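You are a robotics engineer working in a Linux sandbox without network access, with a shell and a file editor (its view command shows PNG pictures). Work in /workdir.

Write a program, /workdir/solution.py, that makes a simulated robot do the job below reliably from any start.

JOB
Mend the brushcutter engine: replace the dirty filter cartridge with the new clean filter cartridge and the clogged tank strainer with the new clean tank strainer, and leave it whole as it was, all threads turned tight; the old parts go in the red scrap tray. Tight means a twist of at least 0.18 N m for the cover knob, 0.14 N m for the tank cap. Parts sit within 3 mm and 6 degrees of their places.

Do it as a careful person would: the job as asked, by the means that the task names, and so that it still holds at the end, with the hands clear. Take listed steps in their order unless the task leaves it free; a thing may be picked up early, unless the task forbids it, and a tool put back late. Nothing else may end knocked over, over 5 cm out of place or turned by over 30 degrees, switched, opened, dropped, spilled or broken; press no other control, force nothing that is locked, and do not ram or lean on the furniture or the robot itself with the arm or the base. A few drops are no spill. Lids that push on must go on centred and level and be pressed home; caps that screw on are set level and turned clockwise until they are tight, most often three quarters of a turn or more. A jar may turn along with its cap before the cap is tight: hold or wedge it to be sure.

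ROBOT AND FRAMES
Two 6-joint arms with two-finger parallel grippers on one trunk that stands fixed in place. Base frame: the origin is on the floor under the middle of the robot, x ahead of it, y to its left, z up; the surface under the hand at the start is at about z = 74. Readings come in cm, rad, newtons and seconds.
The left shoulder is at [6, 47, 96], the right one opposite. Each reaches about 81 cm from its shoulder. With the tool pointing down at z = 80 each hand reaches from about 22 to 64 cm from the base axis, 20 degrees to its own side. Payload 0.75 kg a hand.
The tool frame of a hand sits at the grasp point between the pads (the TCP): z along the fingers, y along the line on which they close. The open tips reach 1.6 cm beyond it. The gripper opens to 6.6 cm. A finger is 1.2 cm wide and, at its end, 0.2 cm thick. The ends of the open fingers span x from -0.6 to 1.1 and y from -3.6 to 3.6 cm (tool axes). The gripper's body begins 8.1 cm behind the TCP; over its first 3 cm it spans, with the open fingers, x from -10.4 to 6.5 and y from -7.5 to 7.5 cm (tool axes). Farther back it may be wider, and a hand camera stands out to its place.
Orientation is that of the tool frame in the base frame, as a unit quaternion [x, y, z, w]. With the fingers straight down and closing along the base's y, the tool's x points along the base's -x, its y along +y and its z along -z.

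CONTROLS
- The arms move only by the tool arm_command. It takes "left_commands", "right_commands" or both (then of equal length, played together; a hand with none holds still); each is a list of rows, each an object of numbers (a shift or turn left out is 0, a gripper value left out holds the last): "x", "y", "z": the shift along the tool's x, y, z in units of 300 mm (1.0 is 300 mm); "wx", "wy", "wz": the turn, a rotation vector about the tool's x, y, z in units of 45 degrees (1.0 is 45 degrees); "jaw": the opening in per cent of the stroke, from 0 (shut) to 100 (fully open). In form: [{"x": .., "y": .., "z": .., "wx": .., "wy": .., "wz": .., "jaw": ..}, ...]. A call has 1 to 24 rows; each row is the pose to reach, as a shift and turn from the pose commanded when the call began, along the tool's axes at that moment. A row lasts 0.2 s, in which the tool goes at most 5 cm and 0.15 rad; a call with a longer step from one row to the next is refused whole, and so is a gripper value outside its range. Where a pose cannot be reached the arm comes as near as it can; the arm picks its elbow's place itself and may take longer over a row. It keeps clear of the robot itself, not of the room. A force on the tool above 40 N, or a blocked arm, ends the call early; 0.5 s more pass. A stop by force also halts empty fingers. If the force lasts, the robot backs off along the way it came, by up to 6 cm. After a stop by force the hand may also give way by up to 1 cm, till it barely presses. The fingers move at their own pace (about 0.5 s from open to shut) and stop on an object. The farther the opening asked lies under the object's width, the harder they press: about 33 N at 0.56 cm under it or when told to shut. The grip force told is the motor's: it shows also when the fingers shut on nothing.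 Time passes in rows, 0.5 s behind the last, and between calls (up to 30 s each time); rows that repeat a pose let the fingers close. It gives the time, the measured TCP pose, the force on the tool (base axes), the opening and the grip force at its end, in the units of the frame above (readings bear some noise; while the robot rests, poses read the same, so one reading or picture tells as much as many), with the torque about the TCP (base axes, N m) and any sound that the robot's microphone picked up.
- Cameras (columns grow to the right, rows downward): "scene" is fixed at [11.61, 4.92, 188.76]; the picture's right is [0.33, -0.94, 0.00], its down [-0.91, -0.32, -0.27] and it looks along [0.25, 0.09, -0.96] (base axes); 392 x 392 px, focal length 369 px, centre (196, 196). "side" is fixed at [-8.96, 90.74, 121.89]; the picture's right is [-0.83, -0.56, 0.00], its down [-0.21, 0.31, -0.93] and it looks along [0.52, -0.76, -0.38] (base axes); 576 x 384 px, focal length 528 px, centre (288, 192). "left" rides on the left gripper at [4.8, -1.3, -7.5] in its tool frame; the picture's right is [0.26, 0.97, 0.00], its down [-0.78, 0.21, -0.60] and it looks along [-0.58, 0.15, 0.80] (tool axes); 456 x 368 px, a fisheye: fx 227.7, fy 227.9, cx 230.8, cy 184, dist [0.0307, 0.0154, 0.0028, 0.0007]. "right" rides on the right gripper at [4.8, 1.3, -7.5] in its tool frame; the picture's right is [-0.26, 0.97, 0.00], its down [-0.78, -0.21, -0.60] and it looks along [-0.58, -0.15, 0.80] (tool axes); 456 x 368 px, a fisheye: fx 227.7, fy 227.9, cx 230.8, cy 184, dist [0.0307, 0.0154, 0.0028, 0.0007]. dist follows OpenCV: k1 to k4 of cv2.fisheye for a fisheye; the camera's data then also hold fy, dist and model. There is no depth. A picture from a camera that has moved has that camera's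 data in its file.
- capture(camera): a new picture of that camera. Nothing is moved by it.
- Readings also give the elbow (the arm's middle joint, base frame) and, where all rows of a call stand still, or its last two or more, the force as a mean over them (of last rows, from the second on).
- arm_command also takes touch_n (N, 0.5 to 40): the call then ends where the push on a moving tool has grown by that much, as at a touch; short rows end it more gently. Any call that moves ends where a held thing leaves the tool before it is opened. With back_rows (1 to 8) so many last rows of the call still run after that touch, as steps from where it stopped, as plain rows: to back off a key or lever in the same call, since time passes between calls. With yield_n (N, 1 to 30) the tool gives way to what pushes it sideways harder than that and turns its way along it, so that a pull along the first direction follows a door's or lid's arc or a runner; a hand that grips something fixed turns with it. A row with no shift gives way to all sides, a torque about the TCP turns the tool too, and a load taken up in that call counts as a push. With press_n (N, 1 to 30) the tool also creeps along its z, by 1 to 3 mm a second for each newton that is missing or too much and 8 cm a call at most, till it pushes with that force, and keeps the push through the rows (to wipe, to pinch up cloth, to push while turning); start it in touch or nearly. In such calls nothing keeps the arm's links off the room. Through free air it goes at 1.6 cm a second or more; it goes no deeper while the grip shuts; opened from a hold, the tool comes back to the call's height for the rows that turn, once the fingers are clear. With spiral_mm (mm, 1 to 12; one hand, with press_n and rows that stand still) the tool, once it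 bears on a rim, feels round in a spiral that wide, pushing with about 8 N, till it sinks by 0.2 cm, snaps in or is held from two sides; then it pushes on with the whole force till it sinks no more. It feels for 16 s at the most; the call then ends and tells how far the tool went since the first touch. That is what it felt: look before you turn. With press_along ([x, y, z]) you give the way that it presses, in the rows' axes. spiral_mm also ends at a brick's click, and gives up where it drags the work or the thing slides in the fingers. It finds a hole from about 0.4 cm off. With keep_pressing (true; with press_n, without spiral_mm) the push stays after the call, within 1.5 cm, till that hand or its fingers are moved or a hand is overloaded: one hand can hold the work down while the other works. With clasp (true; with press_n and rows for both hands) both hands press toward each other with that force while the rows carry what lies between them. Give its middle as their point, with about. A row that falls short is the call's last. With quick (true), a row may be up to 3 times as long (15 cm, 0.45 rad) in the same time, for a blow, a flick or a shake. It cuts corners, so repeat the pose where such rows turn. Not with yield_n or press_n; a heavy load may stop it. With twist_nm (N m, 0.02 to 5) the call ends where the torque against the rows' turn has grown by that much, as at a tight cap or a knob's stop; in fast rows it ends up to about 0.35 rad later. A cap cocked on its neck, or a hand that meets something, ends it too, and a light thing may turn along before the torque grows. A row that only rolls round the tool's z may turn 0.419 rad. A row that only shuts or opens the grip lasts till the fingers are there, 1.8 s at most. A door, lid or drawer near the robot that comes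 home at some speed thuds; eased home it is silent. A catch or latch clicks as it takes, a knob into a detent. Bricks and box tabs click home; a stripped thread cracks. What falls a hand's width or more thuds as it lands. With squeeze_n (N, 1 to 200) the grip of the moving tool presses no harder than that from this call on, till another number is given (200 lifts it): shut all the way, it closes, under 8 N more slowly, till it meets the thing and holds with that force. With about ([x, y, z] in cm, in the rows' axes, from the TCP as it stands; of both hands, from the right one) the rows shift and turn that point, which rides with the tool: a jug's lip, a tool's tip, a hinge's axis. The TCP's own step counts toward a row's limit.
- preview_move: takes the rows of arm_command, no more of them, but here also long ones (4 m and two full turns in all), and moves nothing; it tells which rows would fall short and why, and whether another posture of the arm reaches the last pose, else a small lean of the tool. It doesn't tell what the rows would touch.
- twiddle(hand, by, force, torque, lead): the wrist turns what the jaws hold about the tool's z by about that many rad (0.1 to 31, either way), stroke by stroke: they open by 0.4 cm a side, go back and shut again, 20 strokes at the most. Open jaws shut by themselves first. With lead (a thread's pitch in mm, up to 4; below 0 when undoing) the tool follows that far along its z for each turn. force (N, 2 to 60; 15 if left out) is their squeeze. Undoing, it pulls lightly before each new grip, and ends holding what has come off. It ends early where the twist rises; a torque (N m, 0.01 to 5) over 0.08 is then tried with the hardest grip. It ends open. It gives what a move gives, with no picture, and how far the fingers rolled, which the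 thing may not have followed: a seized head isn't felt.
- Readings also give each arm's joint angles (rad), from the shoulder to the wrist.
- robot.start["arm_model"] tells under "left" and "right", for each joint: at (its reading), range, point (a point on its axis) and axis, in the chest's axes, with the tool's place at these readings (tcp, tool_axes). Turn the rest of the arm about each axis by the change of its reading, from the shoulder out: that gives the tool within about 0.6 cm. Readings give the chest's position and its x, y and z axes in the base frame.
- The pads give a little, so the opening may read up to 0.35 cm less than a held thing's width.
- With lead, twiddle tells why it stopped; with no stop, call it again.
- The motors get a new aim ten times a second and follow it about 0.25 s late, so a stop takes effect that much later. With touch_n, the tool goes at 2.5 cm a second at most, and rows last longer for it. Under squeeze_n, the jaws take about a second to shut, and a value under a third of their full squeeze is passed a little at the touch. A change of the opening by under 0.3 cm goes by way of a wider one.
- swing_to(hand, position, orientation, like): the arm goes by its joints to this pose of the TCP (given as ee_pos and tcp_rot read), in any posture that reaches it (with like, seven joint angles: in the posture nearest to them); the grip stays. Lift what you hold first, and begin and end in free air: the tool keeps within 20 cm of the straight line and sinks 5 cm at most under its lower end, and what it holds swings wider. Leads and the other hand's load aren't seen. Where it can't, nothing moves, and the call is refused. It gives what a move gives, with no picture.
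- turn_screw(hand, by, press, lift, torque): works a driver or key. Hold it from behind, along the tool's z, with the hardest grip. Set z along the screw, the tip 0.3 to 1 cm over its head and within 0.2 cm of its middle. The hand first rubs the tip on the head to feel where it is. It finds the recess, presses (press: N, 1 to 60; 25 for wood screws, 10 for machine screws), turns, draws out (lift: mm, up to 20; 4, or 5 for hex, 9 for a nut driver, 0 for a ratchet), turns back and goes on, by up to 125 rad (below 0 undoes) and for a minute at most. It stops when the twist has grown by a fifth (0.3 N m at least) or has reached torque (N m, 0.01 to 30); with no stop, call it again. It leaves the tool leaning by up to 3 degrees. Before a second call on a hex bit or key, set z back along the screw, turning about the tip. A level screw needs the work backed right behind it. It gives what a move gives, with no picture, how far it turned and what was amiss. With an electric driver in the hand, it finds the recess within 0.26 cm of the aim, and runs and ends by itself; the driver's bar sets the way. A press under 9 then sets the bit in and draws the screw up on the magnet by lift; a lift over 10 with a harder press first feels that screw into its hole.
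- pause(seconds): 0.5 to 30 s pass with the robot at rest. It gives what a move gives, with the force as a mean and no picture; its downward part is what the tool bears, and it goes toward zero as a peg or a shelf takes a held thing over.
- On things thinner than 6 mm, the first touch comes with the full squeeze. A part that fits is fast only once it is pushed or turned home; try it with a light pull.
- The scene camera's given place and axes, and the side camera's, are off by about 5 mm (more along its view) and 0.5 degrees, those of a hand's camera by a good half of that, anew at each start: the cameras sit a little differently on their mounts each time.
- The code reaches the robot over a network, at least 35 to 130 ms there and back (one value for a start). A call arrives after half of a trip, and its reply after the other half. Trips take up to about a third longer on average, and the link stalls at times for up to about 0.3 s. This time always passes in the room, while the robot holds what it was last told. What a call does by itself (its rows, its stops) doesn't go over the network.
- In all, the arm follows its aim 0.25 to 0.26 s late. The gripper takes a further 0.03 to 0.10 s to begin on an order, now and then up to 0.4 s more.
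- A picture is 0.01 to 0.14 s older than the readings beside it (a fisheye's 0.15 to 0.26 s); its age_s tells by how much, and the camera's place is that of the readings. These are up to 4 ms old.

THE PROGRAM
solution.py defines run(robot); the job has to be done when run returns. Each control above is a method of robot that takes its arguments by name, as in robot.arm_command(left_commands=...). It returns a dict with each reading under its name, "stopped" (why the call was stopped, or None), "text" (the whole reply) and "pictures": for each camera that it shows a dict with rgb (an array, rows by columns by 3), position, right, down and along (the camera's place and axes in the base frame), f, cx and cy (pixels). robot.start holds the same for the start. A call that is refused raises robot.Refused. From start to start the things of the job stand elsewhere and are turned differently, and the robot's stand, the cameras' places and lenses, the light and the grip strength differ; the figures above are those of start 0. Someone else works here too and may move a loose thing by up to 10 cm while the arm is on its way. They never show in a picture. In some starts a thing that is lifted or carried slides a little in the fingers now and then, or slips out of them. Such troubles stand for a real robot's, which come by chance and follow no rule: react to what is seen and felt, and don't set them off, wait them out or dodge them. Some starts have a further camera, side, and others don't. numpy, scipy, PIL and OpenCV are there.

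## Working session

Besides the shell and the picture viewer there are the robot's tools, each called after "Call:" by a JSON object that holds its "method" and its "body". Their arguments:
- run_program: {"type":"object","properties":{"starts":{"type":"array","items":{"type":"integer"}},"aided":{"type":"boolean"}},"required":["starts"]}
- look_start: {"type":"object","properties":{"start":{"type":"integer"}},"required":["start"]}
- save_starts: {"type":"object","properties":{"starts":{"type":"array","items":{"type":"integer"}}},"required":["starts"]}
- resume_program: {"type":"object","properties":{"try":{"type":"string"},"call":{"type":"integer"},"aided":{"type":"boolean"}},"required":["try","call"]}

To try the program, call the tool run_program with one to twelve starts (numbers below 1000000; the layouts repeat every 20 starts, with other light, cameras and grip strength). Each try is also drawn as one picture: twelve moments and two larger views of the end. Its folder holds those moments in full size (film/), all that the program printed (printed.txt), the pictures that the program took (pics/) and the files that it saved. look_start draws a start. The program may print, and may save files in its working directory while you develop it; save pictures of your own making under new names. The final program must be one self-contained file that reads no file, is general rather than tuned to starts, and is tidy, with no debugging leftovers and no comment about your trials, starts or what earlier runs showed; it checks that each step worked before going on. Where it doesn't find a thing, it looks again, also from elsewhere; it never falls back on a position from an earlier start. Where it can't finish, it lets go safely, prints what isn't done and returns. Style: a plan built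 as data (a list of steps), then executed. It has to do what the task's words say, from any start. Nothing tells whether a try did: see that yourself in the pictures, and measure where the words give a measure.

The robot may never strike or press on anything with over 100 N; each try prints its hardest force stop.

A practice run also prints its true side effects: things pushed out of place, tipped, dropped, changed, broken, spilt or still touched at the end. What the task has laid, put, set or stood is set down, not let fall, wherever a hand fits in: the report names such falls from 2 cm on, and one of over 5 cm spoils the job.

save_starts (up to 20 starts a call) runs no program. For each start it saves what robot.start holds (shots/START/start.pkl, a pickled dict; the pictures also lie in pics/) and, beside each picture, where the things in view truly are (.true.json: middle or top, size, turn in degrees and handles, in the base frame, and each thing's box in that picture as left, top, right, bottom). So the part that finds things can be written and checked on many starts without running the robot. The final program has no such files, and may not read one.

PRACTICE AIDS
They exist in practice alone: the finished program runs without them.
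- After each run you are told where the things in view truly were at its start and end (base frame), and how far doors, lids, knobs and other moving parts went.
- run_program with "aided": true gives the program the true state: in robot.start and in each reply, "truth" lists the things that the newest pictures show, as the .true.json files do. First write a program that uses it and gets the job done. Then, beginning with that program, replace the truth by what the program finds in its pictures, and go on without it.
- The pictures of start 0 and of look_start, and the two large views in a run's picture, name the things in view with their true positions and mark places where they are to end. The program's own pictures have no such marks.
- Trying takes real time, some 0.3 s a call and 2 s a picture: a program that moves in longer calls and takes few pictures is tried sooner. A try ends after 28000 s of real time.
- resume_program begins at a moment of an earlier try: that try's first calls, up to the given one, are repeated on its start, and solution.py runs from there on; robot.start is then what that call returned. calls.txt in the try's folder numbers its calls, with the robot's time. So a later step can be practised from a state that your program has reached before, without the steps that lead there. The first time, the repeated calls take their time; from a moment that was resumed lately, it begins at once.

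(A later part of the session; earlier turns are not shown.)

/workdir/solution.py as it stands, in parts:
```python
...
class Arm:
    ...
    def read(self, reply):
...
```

```bash
cd /workdir; cat src/50_scene.py src/60_route.py
```

```text
# ---------------------------------------------------------------- the things and the bench

@dataclass
class Thread:
    pitch: float
    length: float  # the angle from tight to free
    tight: float  # N m
    undone: float = 0.0


@dataclass(eq=False)
class Thing:
    """Something that the cameras can find; its pose is that of the middle of its top."""

    name: str
    place: str
    tint: Tint
    shape: Shape
    height: float
    seat: str = ""  # what it is stacked on in the engine
    level: float = 0.0  # how high its top is there over the bench
    rise: float = 0.0  # the lift that frees it from there
    mouth: float = 0.0  # the lift up to which it fits closely
    width: float = 0.0  # the fingers' opening when they hold it
    bite: float = 0.0  # how far down its side they reach
    thread: Thread = None
    pose: Pose = None

    def hull(self, pose):
        angles = np.linspace(0, TURN, 48, endpoint=False)
        return pose.outer(np.vstack([self.shape.outline(self.shape.radius, level, angles) for level in (0, -self.height)]))

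    def best_fit(self, picture, guesses, tilt=0.003):
        """The pose close to one of the guesses at which most of the thing's edges show, or None if too few do."""
        poses = [fit(picture, self.shape, close, (1, 1, 0.3, tilt, tilt, 0.2), reaches)
                 for guess in guesses for close in likely_poses(picture, self.shape, guess, 0.8, 24, 2)
                 for reaches in ((4, 2.5, 1.5, 1), (2, 1.5, 1))]
        return max((pose for pose in poses if pose.score > 0.4), key=lambda pose: pose.score, default=None)

    def seen_near(self, picture, guess):
        pose = self.best_fit(picture, [guess] + likely_poses(picture, self.shape, guess, 2.5, 12, 2))
        return pose if pose and abs(pose.p[2] - guess.p[2]) < 1.2 else None

    def search(self, pictures, level, taken=()):
        """The pose at about this level at which most pictures show the thing's colour and edges, or None.

        taken: the poses of other things that look like it.
        """
        def likely(pose):
            colours, seen = picture.colours(pose.outer(self.shape.face))
            return (seen.any() and self.tint.fits(np.median(colours[seen], 0))
                    and all(length(pose.p - other.p) > self.shape.radius for other in taken))

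        poses = []
        for picture in pictures:
            rough = likely_poses(picture, self.shape, Pose([*picture.tool.p[:2], BENCH + level]), 28, 12, 30)
            pose = self.best_fit(picture, islice(filter(likely, rough), 3))
            poses += [pose] if pose and likely(pose) and abs(pose.p[2] - BENCH - level) < 0.8 else []
        groups = [[other for other in poses if length(other.p - pose.p) < 0.6 + 0.1 * self.shape.radius] for pose in poses]
        group = max(groups, key=lambda group: sum(pose.score for pose in group), default=[])
        if len(group) < 2:
            return None
        best = max(group, key=lambda pose: pose.score)
        best.p, best.score = np.median([pose.p for pose in group], 0), sum(pose.score for pose in group)
        return best

    def grasp(self, arm, top, lean, swivel):
        """The tool's pose with its pads on the thing's sides, when that stands with its top at this point."""
        R = arm.aimed(top, lean, swivel)
        return Pose(top + (0.7 * np.cos(lean) + 0.6 * abs(np.sin(lean)) - self.bite) * UP - R @ PINCH, R)


def all_things():
    red, grey, white = Tint((5, 12), (0.25, 1)), Tint(saturation=(0, 0.28)), Tint(saturation=(0, 0.21), brightness=(0.52, 1))
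    cartridge = dict(shape=Shape([(2.7, 0), (0.97, 0), (2.7, -3.4)], (1.85, 0)), height=3.4,
                     seat="air box", level=13.5, rise=6.9, mouth=0.9, width=5.25, bite=1.9)
    strainer = dict(shape=Shape([(1.72, 0), (1.32, 0), (1.72, -1.3), (1.1, -4.2)], (1.53, 0)), height=4.2,
                    seat="tank neck", level=11.0, rise=3.0, mouth=3.0, width=3.36, bite=0.9)
    star = Shape([(1.46, 0), (0.29, 0), (1.63, -1.4)], (0.85, 0), lambda a, z: 1 + 0.1 * np.cos(6 * a) * (z == 0), range(-30, 30, 10))
    oblong = Shape([(7.85, 0), (7.85, -3)], (5, -2.6), lambda a, z: 1 / np.maximum(abs(np.cos(a)), abs(np.sin(a)) * 8 / 9), range(-90, 90, 6))
    return [
        Thing("cover knob", ON_ENGINE, grey, star, 1.8, "air box",
              level=17.4, rise=1.4, mouth=1.4, width=3.15, bite=1.3, thread=Thread(0.1, 6 * TURN, 0.18)),
        Thing("filter cover", ON_ENGINE, red, Shape([(3.22, -1.65), (3.62, -2.05), (1.7, -0.03), (1.8, -1.55), (3.63, -6.05)], (2.7, -1.6)), 6.1,
              "air box", level=15.6, rise=7.5, mouth=3.4, width=3.42, bite=1.2),
        Thing("dirty cartridge", ON_ENGINE, Tint((20, 25), (0.08, 0.5), (0, 0.85)), **cartridge),
        Thing("clean cartridge", ON_BENCH, Tint((32, 17), (0.2, 1), (0.75, 1)), **cartridge),
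        Thing("air box", ON_ENGINE, grey, Shape([(2.98, -0.15), (3.9, -0.9), (0.82, 0.9)], (2, 0)), 4, "air box", level=10.1),
        Thing("tank cap", ON_ENGINE, grey, Shape([(2.61, -0.25), (2.4, 0), (2.61, -2.9)], (1.5, 0)), 3.0, "tank neck",
              level=11.6, rise=2.4, mouth=2.4, width=5.02, bite=1.8, thread=Thread(0.4, 2 * TURN, 0.14)),
        Thing("clogged strainer", ON_ENGINE, Tint((31, 22), (0.08, 0.7)), **strainer),
        Thing("clean strainer", ON_BENCH, white, **strainer),
        Thing("tank neck", ON_ENGINE, white, Shape([(1.3, 0)], (1.65, 0)), 1.7, "tank neck", level=9.7),
        Thing("scrap tray", ON_BENCH, red, oblong, 3.0),
    ]


class Scene:
    """Where the things are, where the bench is bare, and how high everything stands."""

    CELL = 0.5
    GRID = level_grid(np.array([45, 5, BENCH]), 60, CELL)
    # The engine in its own frame: the two seats, and blocks as (x range, y range, height).
    SEATS = {"air box": np.array([10, 0, 0]), "tank neck": np.array([-10.45, -1.55, 0])}
    BLOCKS = [((-15.5, 15.5), (-8.5, 8.5), 0.8), ((-14.8, -6), (-6.5, 6), 8), ((-3.5, 3.5), (-3.5, 3.5), 15.4),
              ((-1, 3.3), (-1, 3.3), 18.3), ((-3.5, 3), (4, 7.5), 14), ((-5, 7), (-9, -4), 11), ((3.5, 10), (-4, 4), 9.5)]
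    STUD_HEIGHT, ENGINE_HEIGHT, TRAY_FLOOR = 17.0, 18.3, 0.4
    ROBOT_FRONT = 22.0  # nearer than this, a hand at the bench would meet the robot's body

    def __init__(self):
        self.things = {thing.name: thing for thing in all_things()}
        self.tray = self.things["scrap tray"]
        self.known, self.sought = False, None
        self.clutter, self.shunned = [], []
        self.wood, self.bare = {}, None

    def at(self, place):
        return [thing for thing in self.things.values() if thing.place == place]

    def loose(self):
        return [self.tray] + [thing for thing in self.at(ON_BENCH) + self.at(IN_TRAY) if thing is not self.tray]

    def stack(self, seat):
        """The seat and what is on it, from the bottom up."""
        return sorted((thing for thing in self.at(ON_ENGINE) if thing.seat == seat), key=lambda thing: thing.level)

    def seated(self, part):
        """Where the part's top is when it sits in the engine."""
        return np.r_[self.stack(part.seat)[-1].pose.p[:2], BENCH + part.level]

    @property
    def engine(self):
        (a, b), (own_a, own_b) = (self.things[name].pose.p for name in self.SEATS), self.SEATS.values()
        R = turn((bearing(a - b) - bearing(own_a - own_b)) * UP)
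        return Pose([*((a + b - R @ (own_a + own_b)) / 2)[:2], BENCH], R)

    def in_tray(self, point):
        return all(abs(self.tray.pose.inner(point)) < (7.5, 7.5, 4))

    def note(self, thing, pose):
        """Record where a thing was seen; what lies under it or in it is where that puts it."""
        for other in self.things.values():
            if thing is self.tray and other.place == IN_TRAY:
                other.pose = other.pose.shifted(pose.p - thing.pose.p)
            elif thing.place == other.place == ON_ENGINE and thing.seat == other.seat:
                other.pose = Pose([*pose.p[:2], BENCH + other.level])
        thing.pose = pose
        if thing.width and thing in self.loose() and self.tray.pose:
            thing.place = IN_TRAY if self.in_tray(pose.p) else ON_BENCH

    def update(self, pictures):
        """Map the bench and find everything that lies open to view."""
        self.map_bench(pictures)
        for thing in [self.stack(seat)[-1] for seat in self.SEATS] + self.loose():
            pose = self.search(thing, pictures, thing.level if thing.place == ON_ENGINE else None)
            if pose:
                self.note(thing, pose)
            elif thing is self.sought and thing.width:
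                thing.place = LOST
        missing = [thing.name for thing in self.things.values() if thing.pose is None]
        if missing:
            raise Failed("not found: " + ", ".join(missing))
        self.known, self.sought = True, None
        for part in self.at(LOST):
            self.trace(part, pictures)

    def search(self, thing, pictures, level=None):
        """Find a thing with its top at a level over the bench, or else standing loose."""
        twins = [other.pose for other in self.loose() if other.shape is thing.shape and other is not thing]
        return thing.search(pictures, level or thing.height + self.TRAY_FLOOR / 2, twins)

    def trace(self, part, pictures):
        """Find a part that is lost, off its seat or on it."""
        for level in (None, part.level, part.level + part.mouth / 2, part.level + part.mouth):
            pose = self.search(part, pictures, level)
            if pose and (level is None or length((pose.p - self.seated(part))[:2]) < 1.5):
                part.place = ON_ENGINE if level else ON_BENCH
                self.note(part, pose)
                return
        self.sought = part

    def map_bench(self, pictures):
        """The bench is bare where most pictures show the colour that prevails at its level for their camera."""
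        votes = 0
        for arm in {picture.arm for picture in pictures}:
            own = [picture for picture in pictures if picture.arm is arm]
            colours, seen = map(np.array, zip(*(picture.colours(self.GRID) for picture in own)))
            seen &= [length(self.GRID - picture.pose.p) < 2.2 * (picture.pose.p[2] - BENCH) for picture in own]
            hue, saturation, brightness = hsv(colours[seen])
            coloured = saturation > 0.25
            usual = coloured & (abs(wrap(hue - np.bincount(hue[coloured].astype(int)).argmax(), 360)) < 6)
            hue, saturation, brightness = (np.median(values[usual]) for values in (hue, saturation, brightness))
            self.wood[arm] = Tint((hue, 12), (saturation - 0.14, saturation + 0.17), (0.5 * brightness, 1))
            votes += (seen * np.where(self.wood[arm].fits(colours), 1, -1)).sum(0)
        self.bare = votes > 0

    def note_clutter(self, spots):
        """Keep the clusters of surveyed spots that stand high and are no part of the engine."""
        spots = spots[(spots[:, 2] > BENCH + 5.5) & (abs(self.engine.inner(spots)[:, :2]) > (17, 11)).any(1)]
        self.clutter = spots[(length(spots[:, None] - spots) < 6).sum(1) > 2]

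    def cells(self, points):
        return np.clip(np.round((points - self.GRID[0, 0])[..., :2] / self.CELL), 0, len(self.GRID) - 1).astype(np.int32)

    def heights(self, margin, without=()):
        """A map of how high things stand, widened by a margin; a wide margin also shuns the clutter."""
        if not self.known:
            return np.full(self.GRID.shape[:2], BENCH + self.ENGINE_HEIGHT + margin)
        solids = [self.engine.outer(lattice(x, y, (top, top), step=40)) for x, y, top in self.BLOCKS]
        solids += [t.hull(t.pose) for t in self.things.values() if t.place not in (IN_HAND, LOST) and t not in without]
        if self.things["air box"] not in without:
            solids.append(circle(0.4, BENCH + self.STUD_HEIGHT) + self.things["air box"].pose.p * (1, 1, 0))
        if margin > 1:
            solids += [spot + circle(0.5, 10) for spot in self.clutter]
        ground = np.full(self.GRID.shape[:2], BENCH - margin, np.float32)
        for solid in sorted(solids, key=lambda solid: solid[:, 2].max()):
            cv2.fillConvexPoly(ground, cv2.convexHull(self.cells(solid)[:, ::-1].copy()), float(solid[:, 2].max()))
        size = 2 * round(margin / self.CELL) + 1
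        return cv2.dilate(ground, cv2.getStructuringElement(cv2.MORPH_ELLIPSE, (size, size))) + 0.8 * margin

    def skyline(self):
        """What a travelling hand stays over: the things that are known, and any small ones that lie about."""
        return np.maximum(self.heights(2), BENCH + 4)

    def above(self, ground, points):
        return (points[:, 2] > ground[tuple(self.cells(points).T)]).all()

    def free_spots(self, part):
        """Bare points of the bench with room for the part, and how much room there is to spare."""
        free = self.bare & (self.heights(0.5, [part]) < BENCH) & (self.GRID[..., 0] > self.ROBOT_FRONT)
        for point in self.shunned:
            free &= length((self.GRID - point)[..., :2]) > 1
        room = (ndimage.distance_transform_edt(free) * self.CELL - part.shape.radius)[::4, ::4]
        return self.GRID[::4, ::4][room > 1.5], room[room > 1.5]


# ---------------------------------------------------------------- choosing arms, grips and places

def hand_points():
    """Points on the open fingers, the gripper's body and the wrist, in the tool's frame."""
    sections = [((0, 1.1), (3.2, 3.6), 1.6), ((-0.7, 1.6), (3.2, 4.3), -1), ((-1.8, 2.4), (3.3, 5.2), -3.5), ((-2.6, 2.9), (3.3, 7), -5.5)]
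    finger = np.vstack([lattice(x, y, (z, z), step=1) for x, y, z in sections])
    return np.vstack([finger, finger * (1, -1, 1), lattice((-10.4, 6.5), (-7.5, 7.5), (-11.1, -8.1), step=1.5),
                      lattice((-6, 6), (-5, 5), (-25, -13), step=3)])


HAND = hand_points()


@dataclass
class Grip:
    """How a hand stands on a part; on a thread it can swing so far to either side of its swivel."""

    arm: Arm
    lean: float
    swivel: float
    swing: float
    cost: float


@dataclass(eq=False)
class Site:
    """A place at which a part is taken or put, by the point where its top is."""

    scene: Scene
    part: Thing
    place: str
    top: np.ndarray
    cost: float = 0.0
    grips: dict = field(default_factory=dict)

    def __post_init__(self):
        near = {ON_ENGINE: self.scene.stack(self.part.seat), IN_TRAY: [self.scene.tray]}.get(self.place, [])
        self.tight, self.wide = (self.scene.heights(margin, near + [self.part]) for margin in (0.5, 2))
        self.rise = self.part.rise if self.place == ON_ENGINE else 0
        self.thread = self.part.thread if self.place == ON_ENGINE else None

    def grip(self, arm, lean):
        """The best grip here with this arm and lean, or None."""
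        if (arm, lean) not in self.grips:
            self.grips[arm, lean] = (self.turning_grip if self.thread else self.plain_grip)(arm, lean)
        return self.grips[arm, lean]

    def stances(self, arm, lean):
        """Swivels at which the hand has room, each with its cost and the poses that the arm has to reach."""
        for swivel in np.arange(-140, 141, 10) * DEG:
            pose = self.part.grasp(arm, self.top, lean, swivel)
            stretch = arm.stretch(pose)
            if stretch < EASY_REACH and self.scene.above(self.tight, pose.outer(HAND)):
                cramped = not self.scene.above(self.wide, pose.outer(HAND))
                cost = 3 * abs(lean) + 0.5 * max(stretch - 55, 0) + abs(swivel) + 2 * cramped
                yield cost, swivel, (pose, pose.raised(self.rise + 1.5) if self.rise else arm.in_reach(pose.raised(5)))

    def plain_grip(self, arm, lean):
        stances = sorted(self.stances(arm, lean), key=lambda stance: stance[0])
        return next((Grip(arm, lean, swivel, 0, cost) for cost, swivel, poses in stances if arm.reaches(*poses)), None)

    def turning_grip(self, arm, lean):
        swivels = np.array([swivel for _, swivel, poses in self.stances(arm, lean) if arm.reaches(*poses)])
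        arc = max(np.split(swivels, np.flatnonzero(np.diff(swivels) > 11 * DEG) + 1), key=len)
        if len(arc) < 5:
            return None
        return Grip(arm, lean, arc.mean(), np.ptp(arc) / 2, 8 * lean ** 2 + 0.2 * self.thread.length / np.ptp(arc))


class Router:
    """Finds out which hand carries a part, and by way of which spot on the bench if neither reaches both ends."""

    LEANS = np.radians([0, 10, 15, 20, 25, 30, 35, 40])

    def __init__(self, scene, arms):
        self.scene, self.arms = scene, arms

    def takes(self, part):
        """The grips with which the part can be taken where it is."""
        site = Site(self.scene, part, part.place, part.pose.p)
        return [grip for arm, lean in product(self.arms, self.LEANS) if (grip := site.grip(arm, lean))]

    def targets(self, part, place):
        if place == ON_ENGINE:
            return [Site(self.scene, part, place, self.scene.seated(part))]
        others = [thing.pose.p for thing in self.scene.things.values() if thing.place == IN_TRAY and thing is not part]
        points = self.scene.tray.pose.outer([(x, y, 0) for x in (-2.8, 2.8) for y in (-2.8, 2.8)])
        return [Site(self.scene, part, place, np.r_[point[:2], BENCH + Scene.TRAY_FLOOR + part.height])
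                for point in points if all(length((point - other)[:2]) > 6.5 for other in others)]

    def spots(self, part, arms):
        """Free sites on the bench for these arms, best first; the few that both arms reach are kept for handing over."""
        points, room = self.scene.free_spots(part)
        away = {arm: length((points - arm.shoulder)[:, :2]) for arm in self.arms}
        costs = 0.6 * np.maximum(5 - room, 0) + 0.04 * length(points - part.pose.p)
        costs += sum(0.25 * np.maximum(abs(away[arm] - 45) - 9, 0) for arm in arms)
        costs += sum(0.25 * np.maximum(72 - away[arm], 0) for arm in self.arms if arm not in arms)
        for k in np.argsort(costs)[:150]:
            yield Site(self.scene, part, ON_BENCH, points[k] + part.height * UP, costs[k])

    @staticmethod
    def leg(takes, sites):
        """The cheapest way to carry a part to one of the sites without a change of grip, or None."""
        legs = [SimpleNamespace(take=take, site=site, put=put, cost=take.cost + put.cost + site.cost)
                for take in takes for site in sites if (put := site.grip(take.arm, take.lean))]
        return min(legs, key=lambda leg: leg.cost, default=None)

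    def first_leg(self, part, place, takes):
        arms = {min(takes, key=lambda take: take.cost).arm} if takes else set()
        targets = [] if place == ON_BENCH else self.targets(part, place)
        ends = [grip for site, arm, lean in product(targets, self.arms, self.LEANS) if (grip := site.grip(arm, lean))]
        if not takes or (place != ON_BENCH and not ends):
            raise Failed(f"no hand can bring the {part.name} to its place")
        if ends:
            arms.add(min(ends, key=lambda end: end.cost).arm)

        def stopover(spot):
            leg = self.leg(takes, [spot])
            if leg and ends:
                onward = self.leg(ends, [spot])
                leg.cost += 2 + onward.cost if onward else np.inf
            return leg

        direct = self.leg(takes, targets)
        stopovers = (leg for leg in map(stopover, self.spots(part, arms)) if leg and leg.cost < np.inf)
        legs = [direct] if direct else list(islice(stopovers, 12))
        if not legs:
            raise Failed(f"there is no room for the {part.name} on the bench")
        return min(legs, key=lambda leg: leg.cost)
```

```bash
cd /workdir; cat src/70_job.py; cat dev/e8.py
```

```text
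# ---------------------------------------------------------------- the work

@dataclass
class Hold:
    """A part in a hand: how far the tool leans against the part's axis, and where the part's top is in the tool's frame."""

    arm: Arm
    part: Thing
    lean: float
    top: np.ndarray

    @property
    def pose(self):
        return Pose(self.top, FINGERS_DOWN @ turn([0, self.lean, 0]))

    @property
    def empty(self):
        return self.arm.opening < self.part.width - 0.6

    def tool_at(self, top, swivel):
        R = self.arm.aimed(top, self.lean, swivel)
        return Pose(top - R @ self.top, R)

    def measure(self, picture):
        """See how the part sits in the fingers, in which it may have slid or swung."""
        if self.empty:
            raise Failed(f"the {self.part.name} has left the fingers")
        poses = []
        for swing, slide in product((0, 12, -12, 25, -25), (0, 0.6, 1.2, -0.6)):
            guess = picture.tool * self.pose.turned([0, swing * DEG, 0], PINCH) * Pose(-slide * UP)
            pose = self.part.best_fit(picture, [guess], tilt=0.1)
            if pose and abs(picture.tool.inner(pose.p)[1]) < 0.3:
                poses.append(pose)
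                if pose.score > 0.6:
                    break
        if poses:
            seen = picture.tool.inverse() * max(poses, key=lambda pose: pose.score)
            self.top, self.lean = seen.p, np.arctan2(-seen.R[0, 2], -seen.R[2, 2])


class Job:
    """The skills that the plan's steps call for."""

    # Where each hand goes to look over the bench, with lean and swivel in degrees; it rests at the last place.
    VIEWS = {
        "left": [((27, 33, 106), 0, -10), ((44, 34, 100), 0, 70), ((44, 30, 100), 0, -70), ((42, 16, 98), 30, 0),
                 ((26, 22, 106), 0, -20), ((44, 8, 99), 25, 30), ((40, 26, 98), 0, 20), ((48, 38, 98), 0, 25),
                 ((46, 52, 100), 0, -15), ((28, 48, 106), 0, 0)],
        "right": [((34, -24, 108), 0, 0), ((36, -10, 99), 0, -70), ((38, -10, 99), 0, 70), ((44, -4, 98), 32, 0),
                  ((28, -2, 104), 0, 0), ((46, -12, 100), 10, 25), ((42, -32, 104), 0, -10), ((28, -48, 106), 0, 0)],
    }

    def __init__(self, robot):
        self.robot = robot
        self.arms = [Arm(robot, side) for side in self.VIEWS]
        self.scene = Scene()
        self.router = Router(self.scene, self.arms)
        self.pictures = [Picture(robot.start["pictures"][arm.side], arm) for arm in self.arms]
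        self.calibrated = False
        self.hold = None

    # ---- moving about

    def holding(self, arm):
        return self.hold is not None and self.hold.arm is arm

    def clear(self, arm, ground, pose):
        """Whether the hand and its load stay over the map at this pose."""
        load = self.hold.part.hull(self.hold.pose) if self.holding(arm) else HAND[:1]
        return self.scene.above(ground, pose.outer(np.vstack([HAND, load])))

    def over(self, arm, ground, pose):
        """The pose, raised till it is clear."""
        poses = (arm.in_reach(pose.raised(by)) for by in range(30))
        return next((pose for pose in poses if self.clear(arm, ground, pose)), arm.in_reach(pose.raised(30)))

    def travel(self, arm, goal):
        """Go up, across and down, no higher than it takes, with the other arm out of the way."""
        for other in self.arms:
            if other is not arm:
                self.rest(other)
        self.fly(arm, goal)

    def fly(self, arm, goal):
        ground, ends = self.scene.skyline(), (arm.pose, goal)
        if length((goal.p - arm.pose.p)[:2]) + 10 * length(arm.pose.error_to(goal)[3:]) < 1:
            return arm.move(goal)
        for level in np.arange(BENCH + 8, BENCH + 34, 2):
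            corners = [arm.in_reach(end.raised(level - end.p[2])) if level > end.p[2] else end for end in ends]
            path = corners[:1] + arm.line(*corners, step=1.5)
            if all(self.clear(arm, ground, pose) for pose in path) and arm.reaches(*path[::2]):
                break
        corners = [corner for corner, end in zip(corners, ends) if corner is not end]
        return arm.move(*corners, goal, step=2.5 if self.holding(arm) else 3.5, swing=0.12 if self.holding(arm) else 0.25)

    def view_pose(self, arm, view, shift=(0, 0, 0)):
        point, lean, swivel = np.add(view[0], shift), view[1] * DEG, view[2] * DEG
        return self.over(arm, self.scene.skyline(), Pose(point, arm.aimed(point, lean, swivel)))

    def rest(self, arm):
        home = self.VIEWS[arm.side][-1]
        if length(arm.pose.p - home[0]) > 8:
            self.fly(arm, self.view_pose(arm, home))

    # ---- looking

    def views(self, arm):
        """The arm's usual views, after some round the place on its side where a thing is sought."""
        sought = self.scene.sought
        near = sought and abs(sought.pose.p[1] - arm.shoulder[1]) < 52
        points = circle(5, BENCH + 22, 3) + (sought.pose.p[0] - 4, sought.pose.p[1], 0) if near else []
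        return [(point, 0, 0) for point in points] + self.VIEWS[arm.side]

    def survey(self, attempt):
        """Look over the bench with both hands, from other places at each attempt."""
        shift = min(attempt, 1) * np.array([3 * np.cos(2.4 * attempt), 4 * np.sin(2.4 * attempt), 1])
        self.scene.known, pictures = False, []
        for arm in self.arms:
            for view in self.views(arm):
                self.travel(arm, self.view_pose(arm, view, shift))
                pictures.append(self.look(arm))
        if self.calibrated:
            return self.scene.update(pictures)
        self.pictures += pictures
        for arm in self.arms:
            find_mount(arm, [picture for picture in self.pictures if picture.arm is arm])
        spots, doubt = calibrate(self.arms, self.pictures[-2 * len(pictures):])
        if doubt > 0.6 * DEG:
            raise Failed("the pictures show too little to calibrate the arms")
        self.scene.update(pictures)
        self.scene.note_clutter(spots)
        self.calibrated = True

    def look(self, arm):
        picture = arm.look()
        if self.holding(arm):
            self.hold.measure(picture)
            picture.hide(self.hold.part.hull(picture.tool * self.hold.pose))
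        return picture

    def locate(self, thing, picture):
        pose = thing.seen_near(picture, thing.pose)
        if not pose:
            self.scene.sought = thing
            raise Failed(f"the {thing.name} isn't where it was expected")
        self.scene.note(thing, pose)

    def look_past_load(self, arm, near, points):
        """Take a picture from the pose close to the given one at which the held part hides least of the points."""
        trial, ground = self.look(arm), self.scene.skyline()

        def merit(pose):
            trial.pose = pose * arm.mount
            return trial.colours(points)[1].mean() - 0.02 * length(pose.p - near.p) - (not arm.reaches(pose))

        side = near.R[:, 1]
        shifts = [across * side + ahead * np.cross(side, UP) + up * UP
                  for across, ahead, up in product((0, -5, 5, -9, 9), (0, 3, -3), (0, 4, 10))]
        self.travel(arm, max((self.over(arm, ground, near.shifted(shift)) for shift in shifts), key=merit))
        return self.look(arm)

    # ---- taking and putting

    def reach_for(self, part, grip, swivel):
        """Bring the open fingers round the part, by a look from close by."""
        arm = grip.arm
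        for _ in range(3):
            before = part.pose.p
            self.travel(arm, arm.stand_off(part.grasp(arm, before, grip.lean, swivel)))
            self.locate(part, self.look(arm))
            if length(part.pose.p - before) < 0.7:
                break
        arm.approach(part.grasp(arm, part.pose.p, grip.lean, swivel), 0.2)

    def pinch(self, arm, part, force=SQUEEZE):
        arm.jaws(0, force)
        if abs(arm.opening - part.width) > 0.28:
            self.scene.sought = part
            raise Failed(f"the fingers missed the {part.name}")

    def let_go(self, arm, part):
        """Open, back off and see where the part stands."""
        arm.jaws(STROKE)
        arm.move(arm.stand_off(arm.pose), step=1)
        self.locate(part, self.look(arm))

    def take(self, part, grip):
        arm, seated = grip.arm, part.place == ON_ENGINE
        self.reach_for(part, grip, grip.swivel - grip.swing)
        self.pinch(arm, part)
        top = arm.pose.inner(part.pose.p) * (1, 0, 1)
        if seated and part.thread:
            self.unscrew(part, grip)
        elif not arm.lift(1):
            raise Failed(f"the {part.name} is stuck")
        self.hold, part.place = Hold(arm, part, grip.lean, top), IN_HAND
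        free = BENCH + part.level + part.rise + 1.2 if seated else part.pose.p[2] + 2
        arm.move(arm.pose.raised(max(free - arm.pose.outer(top)[2], 0.5)), step=0.8)

    def inspect(self, site, grip):
        """Look at the site again just before the part goes there."""
        arm, part, scene = grip.arm, site.part, self.scene
        near = self.hold.tool_at(site.top, grip.swivel).raised(site.rise + 2)
        if site.place == ON_BENCH:
            patch = site.top + np.vstack([circle(r, -part.height) for r in np.arange(0.5, part.shape.radius + 1, 0.5)])
            colours, seen = self.look_past_load(arm, near, patch).colours(patch)
            if (seen & ~scene.wood[arm].fits(colours)).mean() > 0.2:
                scene.shunned.append(site.top)
                raise Failed(f"the spot for the {part.name} isn't free")
            return
        base = scene.tray if site.place == IN_TRAY else scene.stack(part.seat)[-1]
        before = base.pose.p
        self.locate(base, self.look_past_load(arm, near, base.pose.outer(base.shape.points)))
        site.top = site.top + (base.pose.p - before) * (1, 1, 0)

    def put(self, site, grip):
        arm, part, hold, seat = grip.arm, site.part, self.hold, site.place == ON_ENGINE
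        self.inspect(site, grip)
        self.travel(arm, hold.tool_at(site.top, grip.swivel).raised(site.rise + 1.5))
        self.look(arm)
        goal = hold.tool_at(site.top, grip.swivel)
        proud = site.thread.pitch * site.thread.length / TURN if site.thread else 0
        arm.approach(goal.raised(0.6 + part.mouth * seat), 0.12 if seat else 0.4)
        down = arm.lower(goal.raised(proud), RUBS if seat else ())
        if not down or (seat and length((arm.pose.p - goal.p)[:2]) > 0.45):
            arm.move(goal.raised(site.rise + 1.5), step=0.8)
            self.scene.shunned.append(site.top)
            raise Missed(f"the {part.name} doesn't go down")
        self.hold, part.place, part.pose = None, site.place, Pose(site.top + proud * UP)
        if site.thread:
            site.thread.undone = site.thread.length
        self.let_go(arm, part)
        if seat and (abs(part.pose.p - site.top - proud * UP) > (0.4, 0.4, 0.45)).any():
            raise Missed(f"the {part.name} doesn't sit right")

    def bring(self, part, place):
        """Carry the part to a place, handing it over by way of the bench where need be."""
        for _ in range(4):
            takes = [Grip(self.hold.arm, self.hold.lean, 0, 0, 0)] if self.hold else self.router.takes(part)
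            leg = self.router.first_leg(part, place, takes)
            if not self.hold:
                self.take(part, leg.take)
            self.put(leg.site, leg.put)
            if part.place == place:
                return
        raise Failed(f"the {part.name} isn't {place}")

    # ---- threads

    def helix(self, arm, part, angle, step):
        """Poses that turn the pinched part along its thread, anticlockwise."""
        start = arm.pose
        axis = start.outer(start.inner(part.pose.p) * (1, 0, 1))
        angles = np.linspace(0, angle, int(abs(angle) / step) + 2)[1:]
        return [start.turned(a * UP, axis).raised(part.thread.pitch * a / TURN) for a in angles]

    def stroke(self, arm, part, angle, **options):
        """Turn the pinched part, slowly near the tight end of its thread, and count how far it is undone."""
        before, near_tight = arm.swivel(arm.pose), part.thread.undone + min(angle, 0) < 0.6
        try:
            arm.guide(self.helix(arm, part, angle, 0.07 if near_tight else 0.13), **options)
        finally:
            part.thread.undone = min(part.thread.undone + arm.swivel(arm.pose) - before, part.thread.length)

    def regrip(self, part, grip, swivel, force=SQUEEZE):
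        """Let go, swing round the part to the swivel, look at it and pinch it again."""
        arm, thread = grip.arm, part.thread
        arm.jaws(STROKE)
        part.pose = Pose(self.scene.seated(part) + max(thread.undone, 0) / TURN * thread.pitch * UP)
        now = arm.swivel(arm.pose)
        swivels = np.linspace(now, swivel, int(abs(swivel - now) / 0.28) + 2)[1:]
        arm.move(*(part.grasp(arm, part.pose.p, grip.lean, s) for s in swivels), swing=0.33, rest=2)
        self.scene.note(part, part.seen_near(self.look(arm), part.pose) or part.pose)
        goal = part.grasp(arm, part.pose.p, grip.lean, swivel)
        if length(goal.p - arm.pose.p) > 0.3:
            arm.approach(goal, 0.2)
        self.pinch(arm, part, force)

    def unscrew(self, part, grip):
        """Undo the pinched part stroke by stroke, till a light pull lifts it."""
        arm, thread = grip.arm, part.thread
        for _ in range(int((thread.length + 1.5 * TURN) / (2 * grip.swing)) + 1):
            self.stroke(arm, part, 2 * grip.swing)
            if thread.undone >= thread.length:
                if arm.lift(0.8):
                    return
                arm.guide([arm.pose.raised(-0.4)])
            self.regrip(part, grip, grip.swivel - grip.swing)
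        raise Failed(f"the {part.name} doesn't come off")

    def wrench(self, part, grip):
        """Turn on by small steps with the full grip; tells whether the twist got well beyond tight."""
        arm, swing = grip.arm, min(grip.swing, 35 * DEG)
        self.regrip(part, grip, grip.swivel + swing, FULL_SQUEEZE)
        arm.guide([arm.pose])
        for pose in self.helix(arm, part, -2 * swing, 3.5 * DEG):
            arm.follow([pose], onward=True)
            if arm.twist_about(part.pose.p) > 2.5 * part.thread.tight:
                return True
        return False

    # ---- the plan's verbs

    def take_off(self, part):
        if part.place != ON_BENCH:
            self.bring(part, ON_BENCH)

    def scrap(self, part):
        if part.place != IN_TRAY:
            self.bring(part, IN_TRAY)

    def fit(self, part):
        self.bring(part, ON_ENGINE)

    def tighten(self, part):
        if part.place != ON_ENGINE:
            self.fit(part)
        grip = min(self.router.takes(part), key=lambda grip: grip.cost, default=None)
        if grip is None:
            raise Failed(f"no hand can turn the {part.name}")
        arm, thread = grip.arm, part.thread
        self.reach_for(part, grip, grip.swivel + grip.swing)
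        self.pinch(arm, part)
        while thread.undone > -1.5 * TURN:
            if thread.undone > thread.length - TURN / 2:
                arm.lower(arm.pose)
            try:
                self.stroke(arm, part, -2 * grip.swing, twist_nm=0.15)
            except Resisted:
                if self.wrench(part, grip):
                    thread.undone = 0
                    break
            self.regrip(part, grip, grip.swivel + grip.swing)
        part.pose = Pose(self.scene.seated(part))
        self.let_go(arm, part)
        if thread.undone or part.pose.p[2] > BENCH + part.level + 0.35:
            thread.undone = thread.length
            self.fit(part)
            raise Missed(f"the {part.name} didn't run down its thread")

    # ---- running the plan

    def recover(self):
        """After a failure: keep a part that is still held, let go of anything else, and rise clear of the work."""
        for arm in self.arms:
            if self.holding(arm):
                arm.jaws(0)
                if self.hold.empty:
                    part = self.scene.sought = self.hold.part
                    self.hold, part.place, part.pose = None, LOST, Pose(arm.pose.p)
            if not self.holding(arm):
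                arm.jaws(STROKE)
            arm.guide([arm.pose])
            safe = self.over(arm, self.scene.skyline(), arm.pose)
            if safe.p[2] > arm.pose.p[2] + 0.5:
                arm.move(safe, step=1.5)

    def perform(self, verb, name):
        """Do a step of the plan; tells whether it worked."""
        scene = self.scene
        for attempt in range(ATTEMPTS):
            try:
                if attempt:
                    self.recover()
                if scene.at(LOST) or not scene.known:
                    self.survey(attempt)
                for part in scene.at(LOST):
                    raise Failed(f"the {part.name} is lost")
                getattr(self, verb.replace(" ", "_"))(scene.things[name])
                return True
            except (Failed, self.robot.Refused) as failure:
                scene.known &= isinstance(failure, Missed)
                print(f"{verb} {name}: {failure}")
        return False

    def finish(self, tidy):
        """Leave the hands empty and clear of the work."""
        for attempt in range(3):
            try:
                if attempt or not tidy:
                    self.recover()
                if self.hold:
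                    self.survey(attempt)
                    self.bring(self.hold.part, ON_BENCH)
                for arm in self.arms:
                    self.rest(arm)
                return
            except (Failed, self.robot.Refused) as failure:
                print(f"clearing the hands: {failure}")


def run(robot):
    job, steps = Job(robot), list(PLAN)
    while steps and job.perform(*steps[0]):
        steps.pop(0)
    job.finish(tidy=not steps)
    print("Not done: " + "; ".join(map(" ".join, steps)) if steps else "Done: both parts are renewed and the engine is closed.")

def main(robot):
    j=Job(robot); S=j.scene; j.survey(0); rng=np.random.default_rng(int(abs(robot.start['left_ee_pos'][0])*1000+robot.start['pictures']['left']['rgb'].sum())%2**31)
    KEEP['drops']=[]
    for name in ('clean strainer','tank cap','cover knob','filter cover','clean cartridge'):
      try:
        part=S.things[name]; leg=j.router.first_leg(part,ON_BENCH,j.router.takes(part)); arm=leg.take.arm
        a,b=part.pose.p,(leg.site.top if part.place==ON_ENGINE else S.seated(part)); seated=part.place==ON_ENGINE
        j.take(part,leg.take); h=j.hold
        f=rng.uniform(.35,.9) if seated else rng.uniform(0,.45); top=a+f*(b-a); top[2]=78
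        pose=h.tool_at(top,0); tip=rng.uniform(0,25)*DEG*(name!='filter cover' or .3); pose=pose.turned(-tip*pose.R[:,1],pose.p)
        j.travel(arm,j.over(arm,S.skyline(),pose)); log('DROP',name,arm.pose.p,tip/DEG)
        arm.follow(arm.line(arm.pose,arm.pose.shifted(unit((b-a)*(1,1,0))*2+UP),step=1),jaw=STROKE); robot.pause(seconds=3)
        arm.read(robot.pause(seconds=3)); j.hold=None; part.place=LOST; part.pose=Pose(arm.pose.p); log('LANDED',name,tr(_TN[name])); S.sought=part; ks=[]
        for view in j.views(arm)[:3]:
            j.travel(arm,j.view_pose(arm,view)); j.look(arm); ks.append(len(_LOG)-1)
        KEEP['drops'].append((name,part.pose.p,ks)); log('RESTS',name,tr(_TN[name]))
      except Failed as e: log('FAILED',e); j.recover()
    S.sought=None; S.known=False
    for arm in j.arms:
        for view in j.views(arm): j.travel(arm,j.view_pose(arm,view)); j.look(arm)
```

```bash
cd /workdir; cat src/*.py > solution.py; python -c "import ast;ast.parse(open('solution.py').read())"; mkdir -p tmp/src_013; cp src/*.py tmp/src_013/; awk 'length>135' solution.py | wc -l
```

```text
3
```

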